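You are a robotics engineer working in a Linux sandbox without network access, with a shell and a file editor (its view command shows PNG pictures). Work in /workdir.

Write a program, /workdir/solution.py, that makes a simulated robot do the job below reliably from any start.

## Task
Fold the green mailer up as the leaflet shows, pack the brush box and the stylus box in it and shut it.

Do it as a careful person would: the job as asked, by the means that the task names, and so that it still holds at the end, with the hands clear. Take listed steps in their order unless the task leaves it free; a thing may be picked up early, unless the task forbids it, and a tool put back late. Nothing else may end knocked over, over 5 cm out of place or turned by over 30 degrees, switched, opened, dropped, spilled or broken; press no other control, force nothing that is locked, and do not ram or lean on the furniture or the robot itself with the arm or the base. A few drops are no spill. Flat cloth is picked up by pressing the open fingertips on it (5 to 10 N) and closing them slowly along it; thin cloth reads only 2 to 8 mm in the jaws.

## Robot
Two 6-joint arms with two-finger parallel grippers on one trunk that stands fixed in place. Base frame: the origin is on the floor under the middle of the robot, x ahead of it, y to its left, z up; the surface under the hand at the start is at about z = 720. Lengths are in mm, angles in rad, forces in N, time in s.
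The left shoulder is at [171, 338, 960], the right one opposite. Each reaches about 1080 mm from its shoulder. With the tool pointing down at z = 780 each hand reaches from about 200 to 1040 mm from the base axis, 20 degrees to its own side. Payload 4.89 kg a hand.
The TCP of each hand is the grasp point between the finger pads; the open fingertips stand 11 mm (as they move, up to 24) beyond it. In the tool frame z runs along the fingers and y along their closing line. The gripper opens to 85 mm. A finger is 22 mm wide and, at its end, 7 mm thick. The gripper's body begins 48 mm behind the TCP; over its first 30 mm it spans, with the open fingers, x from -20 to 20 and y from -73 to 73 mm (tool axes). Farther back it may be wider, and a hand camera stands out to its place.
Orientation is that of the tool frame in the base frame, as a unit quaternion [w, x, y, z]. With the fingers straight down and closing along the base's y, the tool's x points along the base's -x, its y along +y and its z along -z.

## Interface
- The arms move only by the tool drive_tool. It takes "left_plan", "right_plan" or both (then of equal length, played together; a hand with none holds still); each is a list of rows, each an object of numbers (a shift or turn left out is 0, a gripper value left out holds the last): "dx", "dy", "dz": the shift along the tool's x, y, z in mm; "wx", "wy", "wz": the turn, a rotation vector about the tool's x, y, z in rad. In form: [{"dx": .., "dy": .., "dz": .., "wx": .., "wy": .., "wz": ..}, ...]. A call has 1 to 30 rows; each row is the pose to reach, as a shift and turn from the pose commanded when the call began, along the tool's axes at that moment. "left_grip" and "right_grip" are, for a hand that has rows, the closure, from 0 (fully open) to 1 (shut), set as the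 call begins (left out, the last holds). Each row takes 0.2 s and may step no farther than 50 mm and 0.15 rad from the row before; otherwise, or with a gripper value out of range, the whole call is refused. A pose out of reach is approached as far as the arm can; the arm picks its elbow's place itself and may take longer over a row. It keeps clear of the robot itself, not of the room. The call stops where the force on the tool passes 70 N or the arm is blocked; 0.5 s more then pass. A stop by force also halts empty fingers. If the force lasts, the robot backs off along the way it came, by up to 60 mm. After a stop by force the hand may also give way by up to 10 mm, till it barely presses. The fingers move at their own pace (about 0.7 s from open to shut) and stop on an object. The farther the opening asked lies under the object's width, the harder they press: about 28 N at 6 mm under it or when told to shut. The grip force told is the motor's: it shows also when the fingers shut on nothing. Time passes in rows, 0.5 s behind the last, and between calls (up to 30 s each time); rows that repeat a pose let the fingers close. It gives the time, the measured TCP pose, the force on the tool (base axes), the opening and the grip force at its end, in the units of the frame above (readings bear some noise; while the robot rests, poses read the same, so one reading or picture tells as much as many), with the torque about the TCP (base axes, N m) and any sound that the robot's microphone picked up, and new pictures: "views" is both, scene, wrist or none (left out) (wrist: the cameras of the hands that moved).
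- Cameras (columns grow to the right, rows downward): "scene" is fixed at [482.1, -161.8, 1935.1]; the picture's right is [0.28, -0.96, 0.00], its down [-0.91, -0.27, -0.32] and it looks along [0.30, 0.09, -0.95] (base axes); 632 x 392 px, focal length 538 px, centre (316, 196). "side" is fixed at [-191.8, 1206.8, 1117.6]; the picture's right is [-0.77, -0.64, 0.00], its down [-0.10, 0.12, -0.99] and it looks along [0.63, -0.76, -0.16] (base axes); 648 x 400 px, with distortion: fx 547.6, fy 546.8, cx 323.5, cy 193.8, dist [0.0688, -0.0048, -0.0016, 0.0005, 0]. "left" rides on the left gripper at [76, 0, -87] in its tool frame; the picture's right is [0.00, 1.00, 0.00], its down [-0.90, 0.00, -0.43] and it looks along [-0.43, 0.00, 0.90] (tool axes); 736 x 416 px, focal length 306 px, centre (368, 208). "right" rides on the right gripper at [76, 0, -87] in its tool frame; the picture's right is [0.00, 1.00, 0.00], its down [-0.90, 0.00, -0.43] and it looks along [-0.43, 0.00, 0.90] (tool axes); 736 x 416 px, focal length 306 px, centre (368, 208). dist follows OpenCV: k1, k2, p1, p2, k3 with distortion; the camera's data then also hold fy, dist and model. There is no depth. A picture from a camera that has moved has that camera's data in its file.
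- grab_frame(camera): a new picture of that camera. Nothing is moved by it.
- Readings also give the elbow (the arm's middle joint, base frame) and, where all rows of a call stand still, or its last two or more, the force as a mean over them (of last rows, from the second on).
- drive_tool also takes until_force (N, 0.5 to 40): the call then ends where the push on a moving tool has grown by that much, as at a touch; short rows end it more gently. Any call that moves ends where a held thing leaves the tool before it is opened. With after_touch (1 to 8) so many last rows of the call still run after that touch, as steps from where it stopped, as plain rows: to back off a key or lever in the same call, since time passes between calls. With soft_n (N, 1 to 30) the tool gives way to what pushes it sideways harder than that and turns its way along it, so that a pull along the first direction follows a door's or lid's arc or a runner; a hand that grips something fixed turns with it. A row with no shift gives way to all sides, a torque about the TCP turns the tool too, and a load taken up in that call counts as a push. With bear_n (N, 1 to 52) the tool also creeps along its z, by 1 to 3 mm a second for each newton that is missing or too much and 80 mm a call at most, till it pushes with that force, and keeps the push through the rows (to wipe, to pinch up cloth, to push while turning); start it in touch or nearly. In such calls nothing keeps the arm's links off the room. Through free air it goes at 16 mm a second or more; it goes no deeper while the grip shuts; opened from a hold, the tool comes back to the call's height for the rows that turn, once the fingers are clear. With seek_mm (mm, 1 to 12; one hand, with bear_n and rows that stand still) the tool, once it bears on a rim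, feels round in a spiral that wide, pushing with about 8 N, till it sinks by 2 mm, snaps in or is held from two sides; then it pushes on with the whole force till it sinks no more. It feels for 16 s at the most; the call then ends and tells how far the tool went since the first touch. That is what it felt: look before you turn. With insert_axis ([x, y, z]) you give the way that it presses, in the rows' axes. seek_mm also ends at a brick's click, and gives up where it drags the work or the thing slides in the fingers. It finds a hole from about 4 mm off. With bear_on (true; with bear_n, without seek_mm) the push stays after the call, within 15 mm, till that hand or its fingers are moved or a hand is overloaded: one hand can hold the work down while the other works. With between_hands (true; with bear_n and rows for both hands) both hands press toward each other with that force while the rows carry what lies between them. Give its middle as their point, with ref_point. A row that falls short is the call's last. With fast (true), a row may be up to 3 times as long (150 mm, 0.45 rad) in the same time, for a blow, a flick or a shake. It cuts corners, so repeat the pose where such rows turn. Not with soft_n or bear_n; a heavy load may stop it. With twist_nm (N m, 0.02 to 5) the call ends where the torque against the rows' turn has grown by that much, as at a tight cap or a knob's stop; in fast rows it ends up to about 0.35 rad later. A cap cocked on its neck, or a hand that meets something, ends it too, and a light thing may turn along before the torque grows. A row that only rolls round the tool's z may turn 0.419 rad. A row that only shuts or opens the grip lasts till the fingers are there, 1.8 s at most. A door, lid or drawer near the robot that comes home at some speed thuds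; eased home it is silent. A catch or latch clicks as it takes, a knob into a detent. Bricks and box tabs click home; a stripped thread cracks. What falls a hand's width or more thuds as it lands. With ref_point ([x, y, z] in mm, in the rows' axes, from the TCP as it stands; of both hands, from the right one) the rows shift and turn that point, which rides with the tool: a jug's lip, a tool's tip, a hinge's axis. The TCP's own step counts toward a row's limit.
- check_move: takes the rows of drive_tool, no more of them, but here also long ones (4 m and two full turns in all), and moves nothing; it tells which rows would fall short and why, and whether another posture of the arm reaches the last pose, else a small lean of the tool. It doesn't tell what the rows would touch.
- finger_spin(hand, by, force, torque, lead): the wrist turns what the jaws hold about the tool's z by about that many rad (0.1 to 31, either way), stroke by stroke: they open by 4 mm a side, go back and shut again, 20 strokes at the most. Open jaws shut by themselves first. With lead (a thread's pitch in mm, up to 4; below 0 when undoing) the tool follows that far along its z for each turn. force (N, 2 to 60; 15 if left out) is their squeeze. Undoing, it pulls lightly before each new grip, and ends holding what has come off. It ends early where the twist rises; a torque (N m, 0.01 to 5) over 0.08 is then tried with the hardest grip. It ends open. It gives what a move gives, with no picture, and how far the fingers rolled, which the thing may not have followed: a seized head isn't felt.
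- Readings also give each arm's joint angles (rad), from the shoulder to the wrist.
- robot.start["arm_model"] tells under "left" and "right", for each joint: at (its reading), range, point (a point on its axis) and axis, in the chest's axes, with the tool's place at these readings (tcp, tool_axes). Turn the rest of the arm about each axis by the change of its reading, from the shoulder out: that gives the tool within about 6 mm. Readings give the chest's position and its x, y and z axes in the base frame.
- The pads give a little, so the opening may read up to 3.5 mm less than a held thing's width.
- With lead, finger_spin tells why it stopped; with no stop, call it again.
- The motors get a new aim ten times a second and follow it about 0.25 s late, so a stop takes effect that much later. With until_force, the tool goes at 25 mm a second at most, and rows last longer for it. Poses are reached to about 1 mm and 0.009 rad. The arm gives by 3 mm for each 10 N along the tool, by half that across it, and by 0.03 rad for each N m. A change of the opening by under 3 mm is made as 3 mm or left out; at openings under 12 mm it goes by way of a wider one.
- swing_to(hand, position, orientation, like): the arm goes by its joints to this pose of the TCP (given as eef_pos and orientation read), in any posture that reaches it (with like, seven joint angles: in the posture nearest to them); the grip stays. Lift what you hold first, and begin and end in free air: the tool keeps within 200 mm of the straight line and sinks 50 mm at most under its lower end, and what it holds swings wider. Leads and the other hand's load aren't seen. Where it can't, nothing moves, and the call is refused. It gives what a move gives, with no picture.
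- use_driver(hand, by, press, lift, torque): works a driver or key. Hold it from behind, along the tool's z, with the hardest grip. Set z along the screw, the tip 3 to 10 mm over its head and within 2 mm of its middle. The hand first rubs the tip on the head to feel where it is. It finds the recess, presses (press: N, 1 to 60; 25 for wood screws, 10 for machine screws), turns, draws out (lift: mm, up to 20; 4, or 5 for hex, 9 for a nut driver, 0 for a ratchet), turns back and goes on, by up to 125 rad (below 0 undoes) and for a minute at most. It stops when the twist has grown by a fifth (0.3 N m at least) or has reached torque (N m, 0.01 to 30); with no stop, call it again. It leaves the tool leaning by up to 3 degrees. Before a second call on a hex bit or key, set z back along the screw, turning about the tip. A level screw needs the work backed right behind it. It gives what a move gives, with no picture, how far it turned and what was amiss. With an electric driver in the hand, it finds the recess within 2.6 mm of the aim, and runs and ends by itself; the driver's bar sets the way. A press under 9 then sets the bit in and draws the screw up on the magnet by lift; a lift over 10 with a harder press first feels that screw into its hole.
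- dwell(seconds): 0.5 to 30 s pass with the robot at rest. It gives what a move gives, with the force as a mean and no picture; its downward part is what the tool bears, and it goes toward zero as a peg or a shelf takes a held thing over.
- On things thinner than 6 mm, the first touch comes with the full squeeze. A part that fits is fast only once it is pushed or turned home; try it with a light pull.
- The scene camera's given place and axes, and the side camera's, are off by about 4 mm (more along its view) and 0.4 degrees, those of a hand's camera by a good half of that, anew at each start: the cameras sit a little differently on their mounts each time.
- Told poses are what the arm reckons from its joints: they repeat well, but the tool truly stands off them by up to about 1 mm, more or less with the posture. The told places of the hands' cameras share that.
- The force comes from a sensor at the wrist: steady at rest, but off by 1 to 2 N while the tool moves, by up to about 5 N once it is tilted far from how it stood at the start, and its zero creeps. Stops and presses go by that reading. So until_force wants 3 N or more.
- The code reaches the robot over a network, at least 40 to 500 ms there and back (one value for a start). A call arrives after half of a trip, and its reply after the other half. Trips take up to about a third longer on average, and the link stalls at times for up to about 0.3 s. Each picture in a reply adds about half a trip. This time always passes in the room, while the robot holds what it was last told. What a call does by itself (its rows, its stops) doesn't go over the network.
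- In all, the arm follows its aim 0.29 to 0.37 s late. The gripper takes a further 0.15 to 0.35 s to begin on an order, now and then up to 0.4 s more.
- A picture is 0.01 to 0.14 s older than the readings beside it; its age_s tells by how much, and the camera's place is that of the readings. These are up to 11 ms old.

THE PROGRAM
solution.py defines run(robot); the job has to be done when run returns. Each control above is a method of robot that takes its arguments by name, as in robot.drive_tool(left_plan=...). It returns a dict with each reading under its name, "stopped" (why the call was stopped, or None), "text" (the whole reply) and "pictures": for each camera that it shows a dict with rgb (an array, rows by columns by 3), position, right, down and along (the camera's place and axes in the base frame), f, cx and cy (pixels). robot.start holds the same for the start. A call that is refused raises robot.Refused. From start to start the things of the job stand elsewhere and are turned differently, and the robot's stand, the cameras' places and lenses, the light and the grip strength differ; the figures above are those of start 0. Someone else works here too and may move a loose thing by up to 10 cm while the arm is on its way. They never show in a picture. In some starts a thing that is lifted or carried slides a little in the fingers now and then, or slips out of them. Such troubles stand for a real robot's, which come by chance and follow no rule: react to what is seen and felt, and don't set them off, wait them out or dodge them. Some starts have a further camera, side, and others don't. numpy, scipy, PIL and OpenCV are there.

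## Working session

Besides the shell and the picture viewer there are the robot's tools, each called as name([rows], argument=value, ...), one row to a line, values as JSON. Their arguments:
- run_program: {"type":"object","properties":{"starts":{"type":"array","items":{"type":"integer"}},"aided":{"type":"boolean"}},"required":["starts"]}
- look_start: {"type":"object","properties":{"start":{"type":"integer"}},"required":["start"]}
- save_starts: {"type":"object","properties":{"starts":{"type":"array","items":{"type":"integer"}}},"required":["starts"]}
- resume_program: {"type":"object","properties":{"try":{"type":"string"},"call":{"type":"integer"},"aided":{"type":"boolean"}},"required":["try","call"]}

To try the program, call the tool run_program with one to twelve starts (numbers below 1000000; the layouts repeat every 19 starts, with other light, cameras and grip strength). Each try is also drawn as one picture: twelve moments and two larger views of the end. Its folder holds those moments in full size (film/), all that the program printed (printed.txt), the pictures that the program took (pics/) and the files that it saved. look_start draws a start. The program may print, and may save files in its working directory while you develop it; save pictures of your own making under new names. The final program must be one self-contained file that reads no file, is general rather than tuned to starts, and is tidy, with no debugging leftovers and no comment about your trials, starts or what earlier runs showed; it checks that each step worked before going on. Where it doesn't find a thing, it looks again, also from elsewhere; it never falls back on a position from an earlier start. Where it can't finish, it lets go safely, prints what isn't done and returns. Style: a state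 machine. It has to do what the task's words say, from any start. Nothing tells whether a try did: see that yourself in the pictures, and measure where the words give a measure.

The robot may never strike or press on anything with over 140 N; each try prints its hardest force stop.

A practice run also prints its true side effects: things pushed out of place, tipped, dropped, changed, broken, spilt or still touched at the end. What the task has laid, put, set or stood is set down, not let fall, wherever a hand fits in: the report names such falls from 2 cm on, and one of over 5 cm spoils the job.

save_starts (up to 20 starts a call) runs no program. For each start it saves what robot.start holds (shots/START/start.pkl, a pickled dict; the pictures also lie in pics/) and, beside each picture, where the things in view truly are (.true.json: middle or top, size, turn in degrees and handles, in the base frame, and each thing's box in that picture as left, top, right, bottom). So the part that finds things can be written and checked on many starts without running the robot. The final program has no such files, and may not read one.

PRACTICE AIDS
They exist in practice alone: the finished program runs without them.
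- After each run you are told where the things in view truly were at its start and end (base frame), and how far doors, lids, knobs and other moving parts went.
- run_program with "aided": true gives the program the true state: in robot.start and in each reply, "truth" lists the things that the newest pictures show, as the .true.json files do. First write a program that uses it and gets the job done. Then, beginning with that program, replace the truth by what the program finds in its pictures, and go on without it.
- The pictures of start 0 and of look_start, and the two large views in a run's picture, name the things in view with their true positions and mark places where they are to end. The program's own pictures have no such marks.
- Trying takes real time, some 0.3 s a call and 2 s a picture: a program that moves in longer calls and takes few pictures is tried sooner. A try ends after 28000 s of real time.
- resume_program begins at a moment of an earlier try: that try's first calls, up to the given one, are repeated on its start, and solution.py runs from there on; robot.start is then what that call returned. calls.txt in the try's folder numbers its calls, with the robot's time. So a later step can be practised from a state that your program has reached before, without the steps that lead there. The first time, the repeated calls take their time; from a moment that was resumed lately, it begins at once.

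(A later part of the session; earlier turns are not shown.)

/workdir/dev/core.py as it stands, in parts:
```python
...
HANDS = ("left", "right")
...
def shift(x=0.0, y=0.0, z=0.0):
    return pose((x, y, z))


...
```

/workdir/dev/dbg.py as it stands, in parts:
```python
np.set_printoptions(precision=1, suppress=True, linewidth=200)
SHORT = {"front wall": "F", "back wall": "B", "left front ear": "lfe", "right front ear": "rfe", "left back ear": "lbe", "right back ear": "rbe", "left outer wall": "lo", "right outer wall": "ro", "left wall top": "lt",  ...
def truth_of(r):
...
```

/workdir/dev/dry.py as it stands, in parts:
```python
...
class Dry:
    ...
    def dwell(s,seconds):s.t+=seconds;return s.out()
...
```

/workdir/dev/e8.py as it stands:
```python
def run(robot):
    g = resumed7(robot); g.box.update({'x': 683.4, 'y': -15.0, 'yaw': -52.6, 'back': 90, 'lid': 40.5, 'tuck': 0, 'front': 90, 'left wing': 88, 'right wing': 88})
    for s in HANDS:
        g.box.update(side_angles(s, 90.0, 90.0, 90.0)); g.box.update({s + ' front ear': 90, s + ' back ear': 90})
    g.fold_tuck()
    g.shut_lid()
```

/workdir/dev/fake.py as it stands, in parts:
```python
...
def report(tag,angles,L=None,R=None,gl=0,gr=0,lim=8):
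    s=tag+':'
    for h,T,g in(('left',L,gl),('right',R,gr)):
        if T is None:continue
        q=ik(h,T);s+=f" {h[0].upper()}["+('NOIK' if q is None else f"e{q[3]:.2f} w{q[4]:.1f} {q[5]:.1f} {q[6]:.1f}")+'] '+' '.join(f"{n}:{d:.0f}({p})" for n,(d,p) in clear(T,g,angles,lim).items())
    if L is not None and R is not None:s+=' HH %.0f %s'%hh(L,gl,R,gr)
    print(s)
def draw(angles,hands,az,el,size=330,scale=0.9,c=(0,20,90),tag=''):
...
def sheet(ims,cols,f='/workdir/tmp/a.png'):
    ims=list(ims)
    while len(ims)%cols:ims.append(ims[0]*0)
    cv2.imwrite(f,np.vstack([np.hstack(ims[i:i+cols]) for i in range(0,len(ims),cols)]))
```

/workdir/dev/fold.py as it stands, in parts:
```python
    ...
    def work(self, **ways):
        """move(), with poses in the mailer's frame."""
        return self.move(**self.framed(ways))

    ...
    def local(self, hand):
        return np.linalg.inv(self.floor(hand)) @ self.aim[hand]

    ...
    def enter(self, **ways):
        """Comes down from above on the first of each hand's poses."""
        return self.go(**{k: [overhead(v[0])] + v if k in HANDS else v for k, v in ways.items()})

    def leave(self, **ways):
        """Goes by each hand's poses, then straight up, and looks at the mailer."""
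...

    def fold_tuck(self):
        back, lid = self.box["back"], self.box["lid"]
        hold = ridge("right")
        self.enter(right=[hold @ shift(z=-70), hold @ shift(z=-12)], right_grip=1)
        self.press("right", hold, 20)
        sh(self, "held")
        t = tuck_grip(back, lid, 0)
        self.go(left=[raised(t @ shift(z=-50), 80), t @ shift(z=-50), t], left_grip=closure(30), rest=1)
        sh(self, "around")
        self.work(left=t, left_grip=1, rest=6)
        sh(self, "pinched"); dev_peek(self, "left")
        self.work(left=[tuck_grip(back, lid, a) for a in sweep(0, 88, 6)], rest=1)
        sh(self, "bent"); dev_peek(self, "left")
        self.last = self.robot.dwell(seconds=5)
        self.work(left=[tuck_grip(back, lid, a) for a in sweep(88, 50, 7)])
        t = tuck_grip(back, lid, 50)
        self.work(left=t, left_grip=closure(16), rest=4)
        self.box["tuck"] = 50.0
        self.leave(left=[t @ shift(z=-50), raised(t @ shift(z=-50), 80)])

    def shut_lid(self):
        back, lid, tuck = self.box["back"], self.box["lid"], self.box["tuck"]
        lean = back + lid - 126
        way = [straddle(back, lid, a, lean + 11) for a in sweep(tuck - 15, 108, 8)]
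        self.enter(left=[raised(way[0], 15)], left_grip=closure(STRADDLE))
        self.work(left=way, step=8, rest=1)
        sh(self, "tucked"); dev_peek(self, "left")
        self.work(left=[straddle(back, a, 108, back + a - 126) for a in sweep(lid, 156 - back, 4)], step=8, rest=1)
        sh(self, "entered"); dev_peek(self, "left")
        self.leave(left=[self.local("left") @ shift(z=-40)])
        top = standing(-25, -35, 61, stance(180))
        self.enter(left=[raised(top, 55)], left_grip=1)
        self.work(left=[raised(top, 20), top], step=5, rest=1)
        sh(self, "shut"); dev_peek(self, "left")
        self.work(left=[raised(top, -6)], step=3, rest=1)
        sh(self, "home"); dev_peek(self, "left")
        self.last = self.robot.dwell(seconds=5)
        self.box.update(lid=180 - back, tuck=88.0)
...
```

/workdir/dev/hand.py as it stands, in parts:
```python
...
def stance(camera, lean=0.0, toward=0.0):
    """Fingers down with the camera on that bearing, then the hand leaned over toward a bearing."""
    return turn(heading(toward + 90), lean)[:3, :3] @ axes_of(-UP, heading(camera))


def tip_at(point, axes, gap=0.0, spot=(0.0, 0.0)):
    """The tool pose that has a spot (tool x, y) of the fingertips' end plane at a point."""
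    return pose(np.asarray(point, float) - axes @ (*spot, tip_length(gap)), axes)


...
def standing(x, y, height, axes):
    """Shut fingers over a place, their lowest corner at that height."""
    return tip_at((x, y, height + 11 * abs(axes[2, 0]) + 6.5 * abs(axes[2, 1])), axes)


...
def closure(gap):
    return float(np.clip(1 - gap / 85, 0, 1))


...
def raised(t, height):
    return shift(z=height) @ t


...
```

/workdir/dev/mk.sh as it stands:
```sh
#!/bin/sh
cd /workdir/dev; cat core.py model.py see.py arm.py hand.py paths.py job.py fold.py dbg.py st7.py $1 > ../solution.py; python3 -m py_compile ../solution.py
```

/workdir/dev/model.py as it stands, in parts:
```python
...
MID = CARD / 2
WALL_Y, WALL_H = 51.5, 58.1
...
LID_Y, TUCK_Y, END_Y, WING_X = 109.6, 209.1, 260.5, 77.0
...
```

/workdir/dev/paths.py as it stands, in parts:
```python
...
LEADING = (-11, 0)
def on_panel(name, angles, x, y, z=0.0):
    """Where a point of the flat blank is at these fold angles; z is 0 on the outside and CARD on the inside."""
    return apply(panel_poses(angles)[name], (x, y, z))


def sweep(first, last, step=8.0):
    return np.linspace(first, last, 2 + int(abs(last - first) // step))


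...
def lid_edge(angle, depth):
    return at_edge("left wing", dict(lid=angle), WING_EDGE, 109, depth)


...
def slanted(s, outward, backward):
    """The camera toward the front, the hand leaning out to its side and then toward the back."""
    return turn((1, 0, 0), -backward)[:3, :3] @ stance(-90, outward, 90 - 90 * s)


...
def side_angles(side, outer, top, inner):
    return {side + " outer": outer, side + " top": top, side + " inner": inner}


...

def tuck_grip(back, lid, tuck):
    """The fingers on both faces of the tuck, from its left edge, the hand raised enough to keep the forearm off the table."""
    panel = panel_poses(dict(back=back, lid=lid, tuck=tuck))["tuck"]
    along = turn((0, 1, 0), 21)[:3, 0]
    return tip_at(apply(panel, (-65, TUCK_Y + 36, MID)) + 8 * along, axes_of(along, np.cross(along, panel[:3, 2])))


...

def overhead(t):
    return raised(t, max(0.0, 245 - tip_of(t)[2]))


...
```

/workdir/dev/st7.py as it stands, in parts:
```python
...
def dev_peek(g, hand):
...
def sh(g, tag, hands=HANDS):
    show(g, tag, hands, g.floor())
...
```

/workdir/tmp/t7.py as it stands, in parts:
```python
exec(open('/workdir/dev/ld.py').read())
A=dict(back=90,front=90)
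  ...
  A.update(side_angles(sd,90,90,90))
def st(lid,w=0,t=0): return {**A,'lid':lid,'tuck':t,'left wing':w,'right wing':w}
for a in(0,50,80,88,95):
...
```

```bash
cd /workdir/dev; ./mk.sh e8.py; cat fake.py dry.py ld.py mont.py; ls /workdir /workdir/runs | head -80
```

```text
# kinematic stand-in for the robot: records every row, checks reach and clearances
import pickle,sys
from scipy.spatial import ConvexHull,cKDTree
_pts={}
def gripper_points(gap):
    k=round(gap)
    if k not in _pts:
        P=[];N=[]
        for i,part in enumerate(gripper_parts(gap)):
            H=ConvexHull(part);sp=2.5 if i<10 and i%5<3 else 6
            for a,b,c in part[H.simplices]:
                n=int(max(np.linalg.norm(a-b),np.linalg.norm(a-c),np.linalg.norm(b-c))/sp)+1
                u,v=np.meshgrid(np.arange(n+1)/n,np.arange(n+1)/n);m=u+v<=1+1e-9
                q=a+u[m,None]*(b-a)+v[m,None]*(c-a);P.append(q);N+=[i]*len(q)
        P=np.vstack(P);_,ix=np.unique(np.round(P/2),axis=0,return_index=True);_pts[k]=(P[ix],np.array(N)[ix])
    return _pts[k]
PART=['pad','back','foll','link','inlink']*2+['palm','body','wrist','block','cam','brk']
PD=[cv2.distanceTransform((~m).astype('u1'),cv2.DIST_L2,5)/2 for m in PANEL_MASKS]
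def clear(T,gap,angles,lim=8):
    """T in the mailer frame; returns {panel:(distance,part)}"""
    P,N=gripper_points(gap);P=apply(T,P);out={}
    i=P[:,2].argmin()
    if P[i,2]<lim:out['table']=(P[i,2],PART[N[i]])
    for (n,t),D in zip(panel_poses(angles).items(),PD):
        q=(P-t[:3,3])@t[:3,:3];c=np.clip(q[:,:2]*2+600.5,0,1199).astype(int)
        d=np.hypot(D[c[:,1],c[:,0]],np.maximum(abs(q[:,2]-MID)-MID,0));i=d.argmin()
        if d[i]<lim:
            parts=sorted({PART[j] for j in N[d<max(d[i]+0.5,1.5)]});out[n]=(d[i],'+'.join(parts))
    return out
def hh(Ta,ga,Tb,gb):
    A,NA=gripper_points(ga);B,NB=gripper_points(gb);d,j=cKDTree(apply(Tb,B)).query(apply(Ta,A[::2]));i=d.argmin();return d[i],PART[NA[::2][i]]+'/'+PART[NB[j[i]]]
S0=pickle.load(open('/workdir/shots/7/start.pkl','rb'))
ARMS={h:Arm(S0['arm_model'][h],np.array(S0['chest position'])) for h in HANDS}
WORK=shift(*WORK_PLACE,720)@turn(UP,WORK_YAW)
def ik(h,T):
    q=np.array(S0[h+'_joint angles']);a=ARMS[h].forward(q)[0];prev=a
    for w in passage(h,a,WORK@T):
        for s in(.5,1):
            q2=ARMS[h].inverse(blend(prev,w,s),q)
            if q2 is not None:q=q2
        prev=w
    return q2
def report(tag,angles,L=None,R=None,gl=0,gr=0,lim=8):
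    s=tag+':'
    for h,T,g in(('left',L,gl),('right',R,gr)):
        if T is None:continue
        q=ik(h,T);s+=f" {h[0].upper()}["+('NOIK' if q is None else f"e{q[3]:.2f} w{q[4]:.1f} {q[5]:.1f} {q[6]:.1f}")+'] '+' '.join(f"{n}:{d:.0f}({p})" for n,(d,p) in clear(T,g,angles,lim).items())
    if L is not None and R is not None:s+=' HH %.0f %s'%hh(L,gl,R,gr)
    print(s)
def draw(angles,hands,az,el,size=330,scale=0.9,c=(0,20,90),tag=''):
    v=heading(az)*math.cos(math.radians(el))+UP*math.sin(math.radians(el));r=heading(az+90);u=np.cross(v,r)
    polys=[]
    for n,t in panel_poses(angles).items():
        polys.append((apply(t,outline(n)),np.array([60,160,60])*(0.5+0.5*abs(t[:3,2]@unit([.3,.5,.8])))))
    for (T,g),col in zip(hands,((200,120,60),(60,120,200))):
        if T is None:continue
        for part in gripper_parts(g):
            H=ConvexHull(part)
            for s,e in zip(H.simplices,H.equations):polys.append((apply(T,part[s]),np.array(col)*(0.5+0.5*abs(T[:3,:3]@e[:3]@unit([.3,.5,.8])))))
    im=np.full((size,size,3),235,'u1');Z=np.full((size,size),-1e9);gx,gy=np.meshgrid(np.arange(size),np.arange(size))
    for P,col in polys:
        P=P-c;q=np.c_[size/2+scale*P@r,size/2-scale*P@u];m=np.zeros((size,size),'u1');cv2.fillPoly(m,[np.round(q).astype('i4')],1);m=m>0
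        if not m.any():continue
        k=np.linalg.lstsq(np.c_[q,np.ones(len(q))],P@v,rcond=None)[0];z=np.clip(k[0]*gx[m]+k[1]*gy[m]+k[2],(P@v).min(),(P@v).max());w=z>Z[m]
        iy,ix=gy[m][w],gx[m][w];Z[iy,ix]=z[w];im[iy,ix]=col
    cv2.putText(im,tag,(3,14),0,.5,(0,0,0));return im
def sheet(ims,cols,f='/workdir/tmp/a.png'):
    ims=list(ims)
    while len(ims)%cols:ims.append(ims[0]*0)
    cv2.imwrite(f,np.vstack([np.hstack(ims[i:i+cols]) for i in range(0,len(ims),cols)]))
# kinematic dry run of solution.py: catches code errors, row limits, unreachable rows and near misses in travel()
import sys,pickle,io,contextlib
exec(open('/workdir/solution.py').read())
exec(open('/workdir/dev/fake.py').read())
R=Rotation
S=pickle.load(open(f'/workdir/shots/{os.environ.get("ST",7) if "os" in globals() else 7}/start.pkl','rb'))
err=lambda *a:sys.stderr.write(' '.join(map(str,a))+'\n')
def fit(views,state,free,reaches=None):return dict(state),{n:(10,10) for n in PANELS}
CUR=[None,None]
_tr=Job.travel
def _travel(s,*a,**k):
    import traceback
    CUR[:]=s,[f.lineno for f in traceback.extract_stack() if f.name not in('go','_travel','<module>')][-1]
    try:return _tr(s,*a,**k)
    finally:CUR[0]=None
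Job.travel=_travel
Job.press=lambda s,h,t,n=0:s.work(**{h:t})
class Dry:
    class Refused(Exception):pass
    def __init__(s):
        s.start=S;s.r=dict(S);s.t=0;s.n=0
        s.arms=ARMS
        s.q={h:np.array(S[h+'_joint angles']) for h in s.arms}
        s.T={h:pose(S[h+'_eef_pos'],R.from_quat(np.roll(S[h+'_orientation'],-1)).as_matrix()) for h in s.arms}
        for h in s.T:s.r[h+'_finger_gap']=0.
    def out(s,**k):
        r=dict(s.r,time_s=s.t,stopped=None,text='',pictures={});r.update(k)
        for h,T in s.T.items():
            r[h+'_eef_pos']=list(T[:3,3]);r[h+'_orientation']=list(np.roll(R.from_matrix(T[:3,:3]).as_quat(),1));r[h+'_joint angles']=list(s.q[h])
            low=apply(T,gripper_parts(r[h+'_finger_gap'])[0])[:,2].min()
            r[h+'_wrist_force']=[0,0,max(0,722-low)*2.7]
            if -3<low-719.5<1.2:r[h+"_wrist_force"]=T[:3,0]*22+(0,0,5)
        return r
    def drive_tool(s,**k):
        s.n+=1;n=0;log={}
        for h in s.T:
            rows=k.get(h+'_plan')
            if not rows:continue
            assert 1<=len(rows)<=30 and n in(0,len(rows));n=len(rows);a=s.T[h];p=a;bad=0;log[h]=[]
            if h+'_grip' in k:assert 0<=k[h+'_grip']<=1;s.r[h+'_finger_gap']=85*(1-k[h+'_grip'])
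            for w in rows:
                b=a@pose([w.get(x,0) for x in('dx','dy','dz')],R.from_rotvec([w.get(x,0) for x in('wx','wy','wz')]).as_matrix())
                assert np.linalg.norm(b[:3,3]-p[:3,3])<=50 and np.linalg.norm(rotvec(p,b))<=.15
                q=s.arms[h].inverse(b,s.q[h]);p=b;log[h].append(b)
                if q is None:bad+=1
                else:
                    s.q[h]=q;z4=s.arms[h].forward(q)[2][3][2]
                    if z4<835:err(f'call {s.n} {h}: forearm end at {z4:.0f}')
            if bad:err(f'call {s.n} {h}: {bad}/{n} rows out of reach, end {p[:3,3].round()} q {s.q[h].round(1)}')
            s.T[h]=p
        if CUR[0]:
            g=CUR[0];Mi=np.linalg.inv(g.floor());worst={}
            for i in range(n):
                P={h:Mi@(log[h][i] if h in log else s.T[h]) for h in s.T};gp={h:s.r[h+'_finger_gap'] for h in s.T}
                for h in log:
                    for nm,(d,part) in clear(P[h],gp[h],g.box,5).items():
                        if nm not in('table','floor') or d<-1.5:worst[h,nm]=min(worst.get((h,nm),(99,)),(round(d),part,i))
                if np.linalg.norm(P['left'][:3,3]-P['right'][:3,3])<330:
                    d,part=hh(P['left'],gp['left'],P['right'],gp['right'])
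                    if d<20:worst['HH']=min(worst.get('HH',(99,)),(round(d),part,i))
            if worst:err(f'call {s.n} line {CUR[1]} rows {n}:',worst)
        s.t+=.2*n+.9
        return s.out(stopped='touch' if 'until_force' in k else None)
    def grab_frame(s,camera):return s.out(pictures={camera:S['pictures'][camera]})
    def dwell(s,seconds):s.t+=seconds;return s.out()
d=Dry()
with contextlib.redirect_stdout(sys.stdout if len(sys.argv)>1 else io.StringIO()):run(d)
print('dry ok',d.n,'calls',round(d.t),'s')
import os
exec(''.join(open(f'/workdir/dev/{n}.py').read() for n in('core','model','see','arm','hand','paths','job','fold','dbg','fake')))
import sys,cv2,numpy as np,glob,os
# usage: mont.py run cols scale name1 name2 ...   (name may have :x0,y0,x1,y1 crop)
run=sorted(glob.glob(f'/workdir/runs/{int(sys.argv[1]):03d}_*'))[0];cols=int(sys.argv[2]);sc=float(sys.argv[3])
ims=[]
for n in sys.argv[4:]:
    n,_,c=n.partition(':')
    fs=sorted(glob.glob(f'{run}/pics/{n}.png')+glob.glob(f'{run}/{n}.png'))
    for f in fs:
        im=cv2.imread(f)
        if f.endswith(('left.png','right.png')): im=cv2.rotate(im,cv2.ROTATE_180)
        if c: x0,y0,x1,y1=map(int,c.split(','));im=im[y0:y1,x0:x1]
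        im=cv2.resize(im,None,fx=sc,fy=sc,interpolation=cv2.INTER_CUBIC if sc>1 else cv2.INTER_AREA)
        im=(255*(im/255.)**0.8).astype('u1')
        cv2.putText(im,os.path.basename(f)[:-4],(3,14),0,.5,(0,255,255),1);ims.append(im)
H=max(i.shape[0] for i in ims);W=max(i.shape[1] for i in ims)
ims=[cv2.copyMakeBorder(i,0,H-i.shape[0],0,W-i.shape[1],0) for i in ims]
while len(ims)%cols:ims.append(ims[0]*0)
cv2.imwrite('/workdir/tmp/a.png',np.vstack([np.hstack(ims[i:i+cols]) for i in range(0,len(ims),cols)]))
/workdir:
__pycache__
dev
pics
runs
shots
solution.py
start0
tmp

/workdir/runs:
002_start0
003_start7
004_start7
005_start7
006_start7
007_start7
008_start7
009_start3
009_start7
010_start7
011_start7
012_start7
013_start7
014_start7
015_start7
016_start7
017_start7
018_start7
019_start7
020_start7
021_start7
022_start7
023_start7
024_start7
025_start7
026_start7
027_start7
028_start7
029_start7
030_start7
031_start7
032_start7
```

resume_program(try="031_start7", call=255, aided=true)

```text
start 7: the program ran to its end; ended at 670 s after 28 calls; force stops 0; side effects: none; picture: runs/033_start7/film.png
truly, at the start (base frame, mm): green mailer middle [826.0, -2.0, 721.0], turned 91.0 degrees; brush box middle [947.0, -244.0, 729.0], turned 63.0 degrees; green mailer inside top [822.0, -2.0, 723.0], turned 91.0 degrees; stylus box middle [931.0, 276.0, 729.0], turned -68.0 degrees; green mailer left lid wing middle [667.0, -102.0, 721.0], turned to 0.0 degrees (shut 90.0, open 0.0); green mailer left inner wall middle [828.0, -183.0, 721.0], turned to -0.0 degrees (shut 90.0, open 0.0); green mailer left back ear middle [748.0, -110.0, 721.0], turned to 0.0 degrees (shut 90.0, open 0.0); green mailer left wall top middle [827.0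, -152.0, 721.0], turned to -0.0 degrees (shut 90.0, open 0.0); green mailer left outer wall middle [827.0, -119.0, 721.0], turned to -0.0 degrees (shut 90.0, open 0.0); green mailer right lid wing middle [665.0, 94.0, 721.0], turned to 0.0 degrees (shut 90.0, open 0.0); green mailer right inner wall middle [823.0, 180.0, 721.0], turned to -0.0 degrees (shut 90.0, open 0.0); green mailer lid middle [666.0, -4.0, 721.0], turned to -0.0 degrees (shut 90.0, open 0.0); green mailer right back ear middle [745.0, 105.0, 721.0], turned to 0.0 degrees (shut 90.0, open 0.0); green mailer tuck flap middle [591.0, -5.0, 721.0], turned to -0.0 degrees (shut 90.0, open 0.0); green mailer right wall top middle [824.0, 148.0, 721.0], turned to -0.0 degrees (shut 90.0, open 0.0); green mailer back wall middle [745.0, -3.0, 721.0], turned to -0.0 degrees (shut 90.0, open 0.0)
truly, at the end (base frame, mm): green mailer middle [732.0, 23.0, 721.0], turned -63.0 degrees; brush box middle [947.0, -244.0, 729.0], turned 63.0 degrees; green mailer inside top [736.0, 25.0, 723.0], turned -63.0 degrees; stylus box middle [931.0, 276.0, 729.0], turned -68.0 degrees; green mailer tuck flap middle [675.0, -5.0, 826.0], turned to 24.2 degrees (shut 90.0, open 0.0); green mailer right lid wing middle [764.0, -48.0, 784.0], turned to 88.2 degrees (shut 90.0, open 0.0); green mailer right wall top middle [770.0, -53.0, 780.0], turned to 89.5 degrees (shut 90.0, open 0.0); green mailer left lid wing middle [694.0, 91.0, 784.0], turned to 88.2 degrees (shut 90.0, open 0.0); green mailer lid middle [738.0, 26.0, 802.0], turned to 61.8 degrees (shut 90.0, open 0.0); green mailer left wall top middle [694.0, 99.0, 779.0], turned to 92.8 degrees (shut 90.0, open 0.0); green mailer right outer wall middle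 [772.0, -56.0, 751.0], turned to 89.5 degrees (shut 90.0, open 0.0); green mailer right inner wall middle [769.0, -50.0, 751.0], turned to 89.8 degrees (shut 90.0, open 0.0); green mailer left outer wall middle [692.0, 102.0, 751.0], turned to 89.5 degrees (shut 90.0, open 0.0); green mailer front wall middle [686.0, 0.0, 750.0], turned to 90.1 degrees (shut 90.0, open 0.0); green mailer back wall middle [778.0, 46.0, 751.0], turned to 91.0 degrees (shut 90.0, open 0.0)
truly, parts that move: green mailer left lid wing turns from 90 (shut) to 0 (open) degrees: 0 at the start, 0 to 88.7 on the way, 88.2 at the end; green mailer left inner wall turns from 90 (shut) to 0 (open) degrees: -0 at the start, -0 to 86.5 on the way, 86.5 at the end; green mailer left back ear turns from 90 (shut) to 0 (open) degrees: 0 at the start, 0 to 0 on the way, 0 at the end; green mailer left wall top turns from 90 (shut) to 0 (open) degrees: -0 at the start, -0 to 92.8 on the way, 92.8 at the end; green mailer left outer wall turns from 90 (shut) to 0 (open) degrees: -0 at the start, -0 to 89.5 on the way, 89.5 at the end; green mailer right lid wing turns from 90 (shut) to 0 (open) degrees: 0 at the start, 0 to 88.7 on the way, 88.2 at the end; green mailer right inner wall turns from 90 (shut) to 0 (open) degrees: -0 at the start, -0 to 90.2 on the way, 89.8 at the end; green mailer lid turns from 90 (shut) to 0 (open) degrees: -0 at the start, -0 to 81.2 on the way, 61.8 at the end
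0.3 -4.3 16.5] g0.0
[600] around: L p[-57.4 -38.1 159.8] f[-3.9  1.1  1.9] g30.1 R p[96.5 -4.1 57.7] f[-0.2 -3.  16.2] g0.0
[602] pinched: L p[-57.6 -38.  160.4] f[-3.2  2.1  2.3] g4.7 R p[96.3 -3.9 57.7] f[-0.3 -2.9 16.6] g0.0
[602] : L p[-57.6 -38.  160.4] f[-3.2  2.1  2.3] g4.7
       M[684, -14, 722] yaw-52 t0 F=90 B=91 lid=40 tuck=-1 lw=87 rw=87
[606] bent: L p[-58.7 -43.8 110.7] f[-7.9 -2.   4.5] g3.7 R p[98.4 -3.7 53.7] f[6.5 0.4 6. ] g0.0
[606] : L p[-58.7 -43.8 110.7] f[-7.9 -2.   4.5] g3.7
       M[696, 8, 757] yaw-65 t24 F=90 B=91 lid=80 tuck=45 lw=89 rw=88
      off left [-0.6  0.1 -0.6] [-0.1  0.  -0.1]
[622] look 0.17 F=90.1(-0.1) B=90.5(+0.2) lid=52.8(-15.0) tuck=20.8(+29.1) lo=89.5(+0.3) lt=92.8(-2.8) li=86.5(+3.5) lw=87.9(-0.5) ro=89.5(-0.3) rt=89.5(+0.5) ri=89.8(+0.2) rw=87.9(+0.1) x=688.2(-10.5) y=4.0(-11.9) yaw=-58.5(+4.4)
[628] tucked: L p[-25.2 -22.9  95.5] f[ 1.2 -2.3  1.7] g41.9 R p[105.3  -2.1  49.9] f[ 0.1 -0.5 -0.5] g0.0
[628] : L p[-25.2 -22.9  95.5] f[ 1.2 -2.3  1.7] g41.9
       M[716, 15, 721] yaw-63 t0 F=90 B=90 lid=70 tuck=30 lw=88 rw=88
[630] entered: L p[-25.7 -27.3  75.1] f[ 0.9 -1.5  1.9] g41.9 R p[105.3  -2.2  49.9] f[ 0.6 -0.6 -0.3] g0.0
[630] : L p[-25.7 -27.3  75.1] f[ 0.9 -1.5  1.9] g41.9
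       M[724, 19, 730] yaw-63 t10 F=90 B=91 lid=75 tuck=29 lw=88 rw=88
      off left [-0.3  0.1 -0.3] [-0.3 -0.3  0.2]
[634] look 0.09 F=90.1(+0.0) B=90.6(-2.8) lid=60.2(-8.7) tuck=24.2(-3.5) lo=89.5(-0.6) lt=92.8(+0.0) li=86.5(+0.0) lw=88.1(-0.4) ro=89.5(-0.4) rt=89.5(+0.0) ri=89.8(+0.0) rw=88.1(-0.2) x=724.7(-45.4) y=19.3(-27.2) yaw=-62.8(+7.0)
[639] shut: L p[-25.1 -36.5  61.5] f[-0.1 -0.7  2.4] g0.0 R p[104.3  -0.3  49.9] f[ 0.4 -0.4 -0.8] g0.0
[639] : L p[-25.1 -36.5  61.5] f[-0.1 -0.7  2.4] g0.0
       M[732, 23, 722] yaw-63 t0 F=90 B=91 lid=79 tuck=30 lw=89 rw=89
[640] home: L p[-25.2 -36.7  55.2] f[ 0.2 -1.2  2.4] g0.0 R p[104.3  -0.3  49.9] f[ 0.3 -0.3 -0.9] g0.0
[640] : L p[-25.2 -36.7  55.2] f[ 0.2 -1.2  2.4] g0.0
       M[732, 23, 722] yaw-63 t1 F=90 B=91 lid=81 tuck=31 lw=89 rw=89
      off left [-0.5 -0.1 -0.3] [-0.4  0.2  0.1]
      off right [ 1.2 -0.5 -0. ] [ 0.4 -0.1 -0.1]
[649] look 0.08 F=90.1(+0.0) B=91.0(-6.5) lid=61.8(+27.7) tuck=24.2(+63.8) lo=89.5(-0.1) lt=92.8(+0.0) lw=88.2(-0.1) ro=89.5(+0.0) rt=89.5(+0.0) ri=89.8(+0.0) rw=88.2(-0.1) x=732.1(-49.8) y=23.1(-29.3) yaw=-63.3(+5.6)
[670] : L p[-105.4  -36.   290. ] f[-1.1 -0.2  0.2] g0.0
       M[732, 23, 721] yaw-63 t0 F=90 B=91 lid=62 tuck=24 lw=88 rw=88
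```

View /workdir/runs/033_start7/film.png

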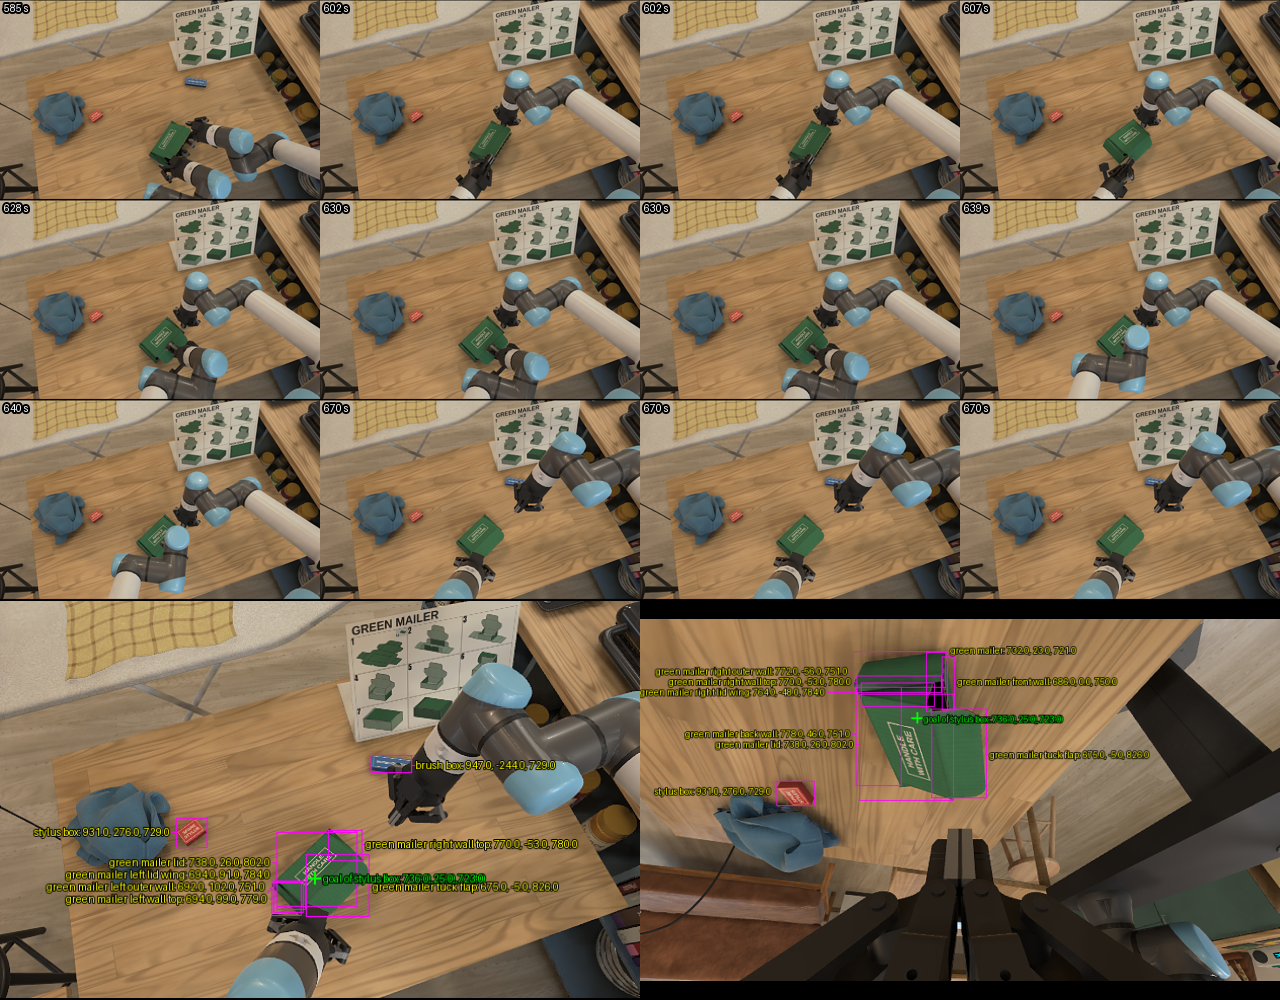

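```bash
cd /workdir; ls runs/033_start7 runs/033_start7/pics | head -60; ls start0/pics
```

```text
runs/033_start7:
calls.txt
film
film.png
look_0621.pkl
look_0633.pkl
look_0649.pkl
pics
printed.txt
solution.py

runs/033_start7/pics:
313_left.json
313_left.png
313_right.json
313_right.png
320_scene.json
320_scene.png
322_scene.json
322_scene.png
326_left.json
326_left.png
329_scene.json
329_scene.png
331_scene.json
331_scene.png
332_left.json
332_left.png
335_scene.json
335_scene.png
337_scene.json
337_scene.png
339_left.json
339_left.png
339_right.json
339_right.png
341_scene.json
341_scene.png
000_left.json
000_left.png
000_right.json
000_right.png
000_scene.json
000_scene.png
000_side.json
000_side.png
```

```bash
cd /workdir/dev; python3 - <<'E'
import re
p=open('paths.py').read()
a=p.index('def tuck_grip');b=p.index('def overhead')
p=p[:a]+'''BACKSTOP_GAP = 70.0


def backstop():
    """Open fingers against the top of the back wall, the hand leaning far back."""
    return tip_at((0, WALL_Y + MID, 53), stance(90, 55, 90), BACKSTOP_GAP, LEADING)


def tuck_end(back, lid, tuck, depth=0.0):
    """The side of the shut fingers on the tuck's end edge, pressed that deep toward the lid's hinge."""
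    axes = slanted(1, 0, np.interp(tuck, (0, 40, 80, 110), (40, 32, 15, -5)))
    edge = on_panel("tuck", dict(back=back, lid=lid, tuck=tuck), 0, END_Y)
    return tip_at(edge - depth * axes[:, 0], axes, spot=LEADING) @ shift(z=14)


STRADDLE = 36.0


def straddle(back, lid, tuck, lean, gap=STRADDLE):
    """The front finger on the outside of the tuck, the other over the lid, the hand leaning to the front."""
    point = on_panel("tuck", dict(back=back, lid=lid, tuck=tuck), 0, TUCK_Y + 29)
    return tip_at(point, stance(0, lean, -90), gap, (0, gap / 2))


'''+p[b:]
open('paths.py','w').write(p)
E
cat > ../tmp/t8.py <<'E'
exec(open('/workdir/dev/ld.py').read())
A=dict(back=90,front=90,lid=42,tuck=0);A.update({'left wing':88,'right wing':88})
for s in HANDS:A.update(side_angles(s,90,90,90));A.update({s+' front ear':90,s+' back ear':90})
ims=[]
for t in (0,40,80,110):
    a=dict(A,tuck=t);R=tuck_end(90,42,t);report(f't{t}',a,backstop(),R,70,0,12);ims.append(draw(a,[(backstop(),70),(R,0)],0,0,scale=.6,c=(0,50,160)))
for l,t,ph in ((42,55,25),(42,70,25),(42,90,22),(42,105,20),(42,116,17),(55,116,28),(68,116,38)):
    a=dict(A,lid=l,tuck=t);R=straddle(90,l,t,ph);report(f's{l},{t}',a,backstop(),R,70,STRADDLE,14);ims.append(draw(a,[(backstop(),70),(R,STRADDLE)],0,0,scale=1.2,c=(0,0,110)))
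print(stance(0)[:,1])
sheet(ims,4)
E
python3 ../tmp/t8.py
```

```text
t0: L[e0.29 w0.9 1.0 -2.6] back:0(pad) lid:6(pad) R[e0.61 w0.9 1.7 -0.1] tuck:0(pad) HH 87 block/block
t40: L[e0.29 w0.9 1.0 -2.6] back:0(pad) lid:6(pad) R[e0.98 w1.3 1.7 -0.2] tuck:0(pad) HH 95 block/block
t80: L[e0.29 w0.9 1.0 -2.6] back:0(pad) lid:6(pad) R[e1.35 w1.8 1.6 -0.2] tuck:0(pad) HH 103 block/block
t110: L[e0.29 w0.9 1.0 -2.6] back:0(pad) lid:6(pad) R[e1.64 w2.4 1.5 -0.2] tuck:0(pad) HH 99 pad/pad
s42,55: L[e0.29 w0.9 1.0 -2.6] back:0(pad) lid:6(pad) R[e1.82 w2.8 1.5 -1.8] lid:13(pad) tuck:0(pad) HH 111 block/back
s42,70: L[e0.29 w0.9 1.0 -2.6] back:0(pad) lid:6(pad) R[e1.82 w2.8 1.5 -1.8] lid:6(pad) tuck:0(pad) HH 108 pad/pad
s42,90: L[e0.29 w0.9 1.0 -2.6] back:0(pad) lid:6(pad) R[e1.77 w2.7 1.5 -1.8] lid:3(pad) tuck:0(pad) HH 97 pad/pad
s42,105: L[e0.29 w0.9 1.0 -2.6] back:0(pad) lid:6(pad) R[e1.73 w2.6 1.5 -1.8] lid:4(pad) tuck:0(pad) HH 88 pad/pad
s42,116: L[e0.29 w0.9 1.0 -2.6] back:0(pad) lid:6(pad) R[e1.67 w2.6 1.5 -1.8] lid:5(pad) tuck:0(pad) HH 81 pad/pad
s55,116: L[e0.29 w0.9 1.0 -2.6] back:0(pad) lid:5(pad) R[e1.85 w2.9 1.4 -1.8] lid:4(pad) tuck:0(pad) HH 80 pad/pad
s68,116: L[e0.29 w0.9 1.0 -2.6] back:0(pad) lid:5(pad) R[e1.97 w3.3 1.4 -1.8] front:7(pad) lid:3(pad) tuck:0(pad) HH 77 pad/pad
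[ 0. -1.  0.]
```

View /workdir/tmp/a.png

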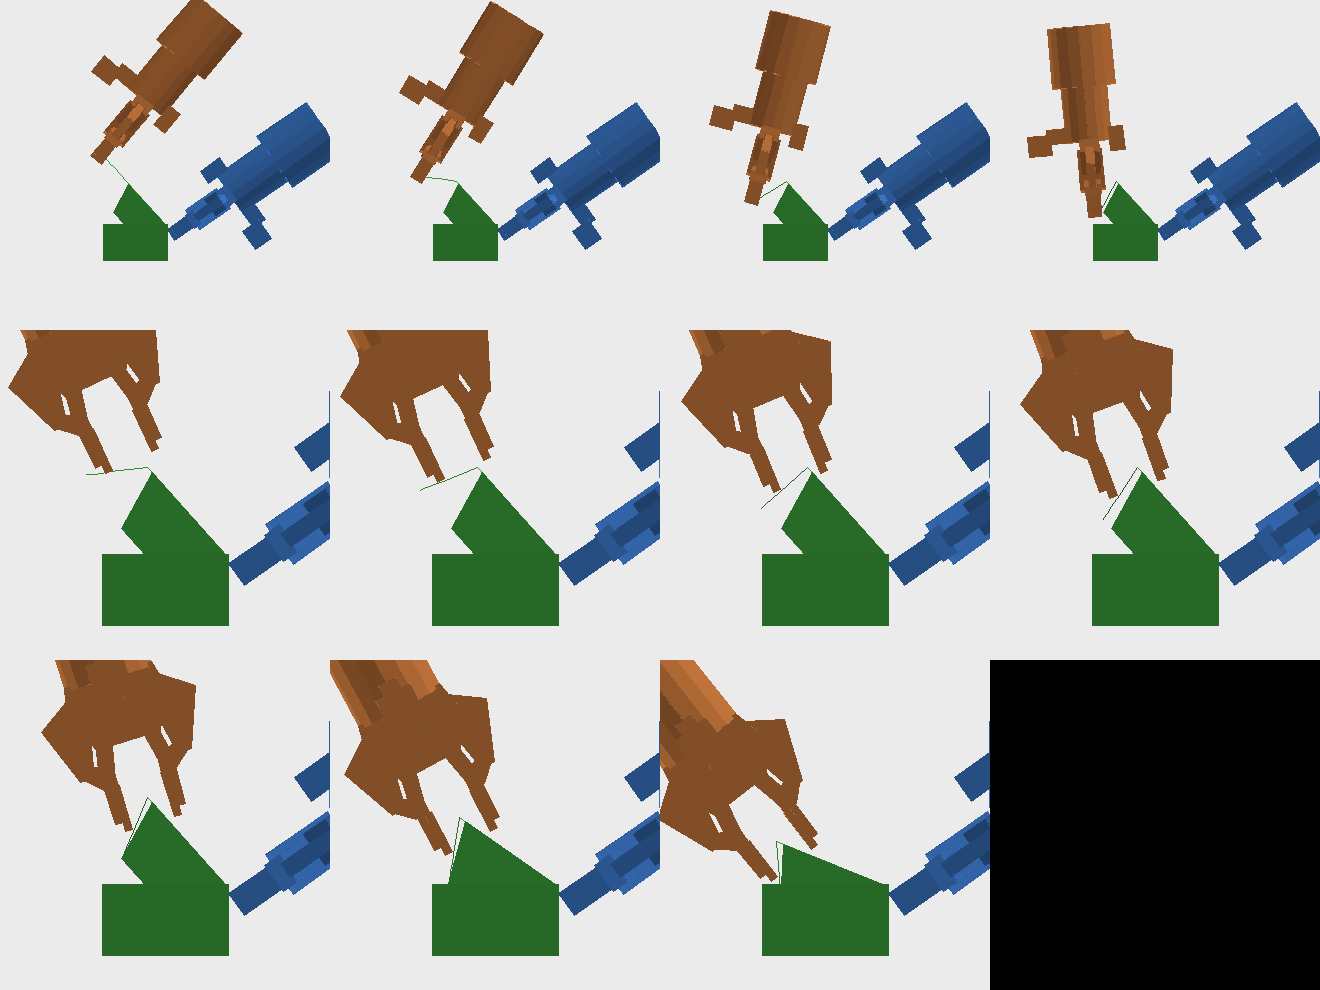

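```bash
cd /workdir/dev; sed -i 's/stance(90, 55, 90), BACKSTOP_GAP/stance(90, 40, 90), BACKSTOP_GAP/; s/axes = slanted(1, 0, np.interp(tuck, (0, 40, 80, 110), (40, 32, 15, -5)))/axes = slanted(1, 15, np.interp(tuck, (0, 40, 80, 110), (34, 30, 15, -5)))/; s/^STRADDLE = 36.0/STRADDLE = 34.0/' paths.py
python3 - <<'E'
p=open('/workdir/dev/fold.py').read()
a=p.index('    def fold_tuck')
p=p[:a]+'''    def fold_tuck(self):
        back, lid = self.box["back"], self.box["lid"]
        stop = backstop()
        self.enter(left=[shift(0, 25, 20) @ stop, shift(y=8) @ stop], right=[raised(tuck_end(back, lid, 0, -18), 20), tuck_end(back, lid, 0, -12)],
                   left_grip=closure(BACKSTOP_GAP), right_grip=1, rest=1)
        sh(self, "near")
        self.work(left=[stop, shift(y=-3) @ stop], right=[tuck_end(back, lid, 0, -2), tuck_end(back, lid, 0, 3)], step=5, rest=1)
        sh(self, "butted"); dev_peek(self, "right")
        for a in (12, 24, 36, 48, 60, 80, 100, 112):
            self.work(right=tuck_end(back, lid + 2, a, np.interp(a, (0, 30, 80), (4, 5, 1))), step=6, rest=1)
            sh(self, "t%d" % a); dev_peek(self, "right")
        self.last = self.robot.dwell(seconds=5)
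        self.work(right=[tuck_end(back, lid + 2, a) for a in sweep(112, 60, 12)] + [tuck_end(back, lid + 2, 60, -15)], step=10)
        self.box.update(tuck=60.0, lid=lid + 2)
        self.leave(right=[raised(tuck_end(back, lid + 2, 60, -25), 50)])

    def shut_lid(self):
        back, lid, tuck = self.box["back"], self.box["lid"], self.box["tuck"]
        way = [straddle(back, lid, a, back + lid - 115 + 0.15 * (116 - a)) for a in sweep(tuck - 15, 116, 8)]
        self.enter(right=[raised(way[0], 15)], right_grip=closure(STRADDLE))
        self.work(right=way, step=8, rest=1)
        sh(self, "tucked"); dev_peek(self, "right")
        self.work(right=[straddle(back, a, 116, back + a - 117) for a in sweep(lid, 158 - back, 4)], step=8, rest=1)
        sh(self, "entered"); dev_peek(self, "right")
        self.leave(right=[self.local("right") @ shift(z=-40)])
        top = standing(0, -35, 61, stance(0))
        self.enter(right=[raised(top, 55)], right_grip=1)
        self.work(right=[raised(top, 20), top], step=5, rest=1)
        sh(self, "shut"); dev_peek(self, "right")
        self.work(right=[raised(top, -6)], step=3, rest=1)
        sh(self, "home"); dev_peek(self, "right")
        self.last = self.robot.dwell(seconds=5)
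        self.box.update(lid=180 - back, tuck=88.0)
        self.leave(right=[raised(top, 30)], left=[shift(0, 25, 20) @ backstop()])
        self.last = self.robot.dwell(seconds=20)
        dev_peek(self, "right")
'''
open('/workdir/dev/fold.py','w').write(p)
E
python3 ../tmp/t8.py | head -5; ./mk.sh e8.py; python3 dry.py
```

```text
t0: L[e0.70 w1.3 1.1 -2.5] back:0(pad) lid:5(pad) R[e0.77 w1.1 1.5 -0.2] tuck:0(pad) HH 68 block/block
t40: L[e0.70 w1.3 1.1 -2.5] back:0(pad) lid:5(pad) R[e1.01 w1.3 1.5 -0.3] tuck:0(pad) HH 69 block/block
t80: L[e0.70 w1.3 1.1 -2.5] back:0(pad) lid:5(pad) R[e1.33 w1.7 1.4 -0.3] tuck:0(pad) HH 74 block/block
t110: L[e0.70 w1.3 1.1 -2.5] back:0(pad) lid:5(pad) R[e1.62 w2.3 1.3 -0.4] tuck:0(pad) HH 85 block/block
s42,55: L[e0.70 w1.3 1.1 -2.5] back:0(pad) lid:5(pad) R[e1.82 w2.8 1.5 -1.8] lid:11(pad) tuck:0(pad) HH 86 block/back
dry ok 20 calls 82 scall 16 line 839 rows 13: {('right', 'tuck'): (0, 'pad', 0)}
call 17 line 835 rows 7: {('right', 'tuck'): (0, 'back+pad', 6)}
```

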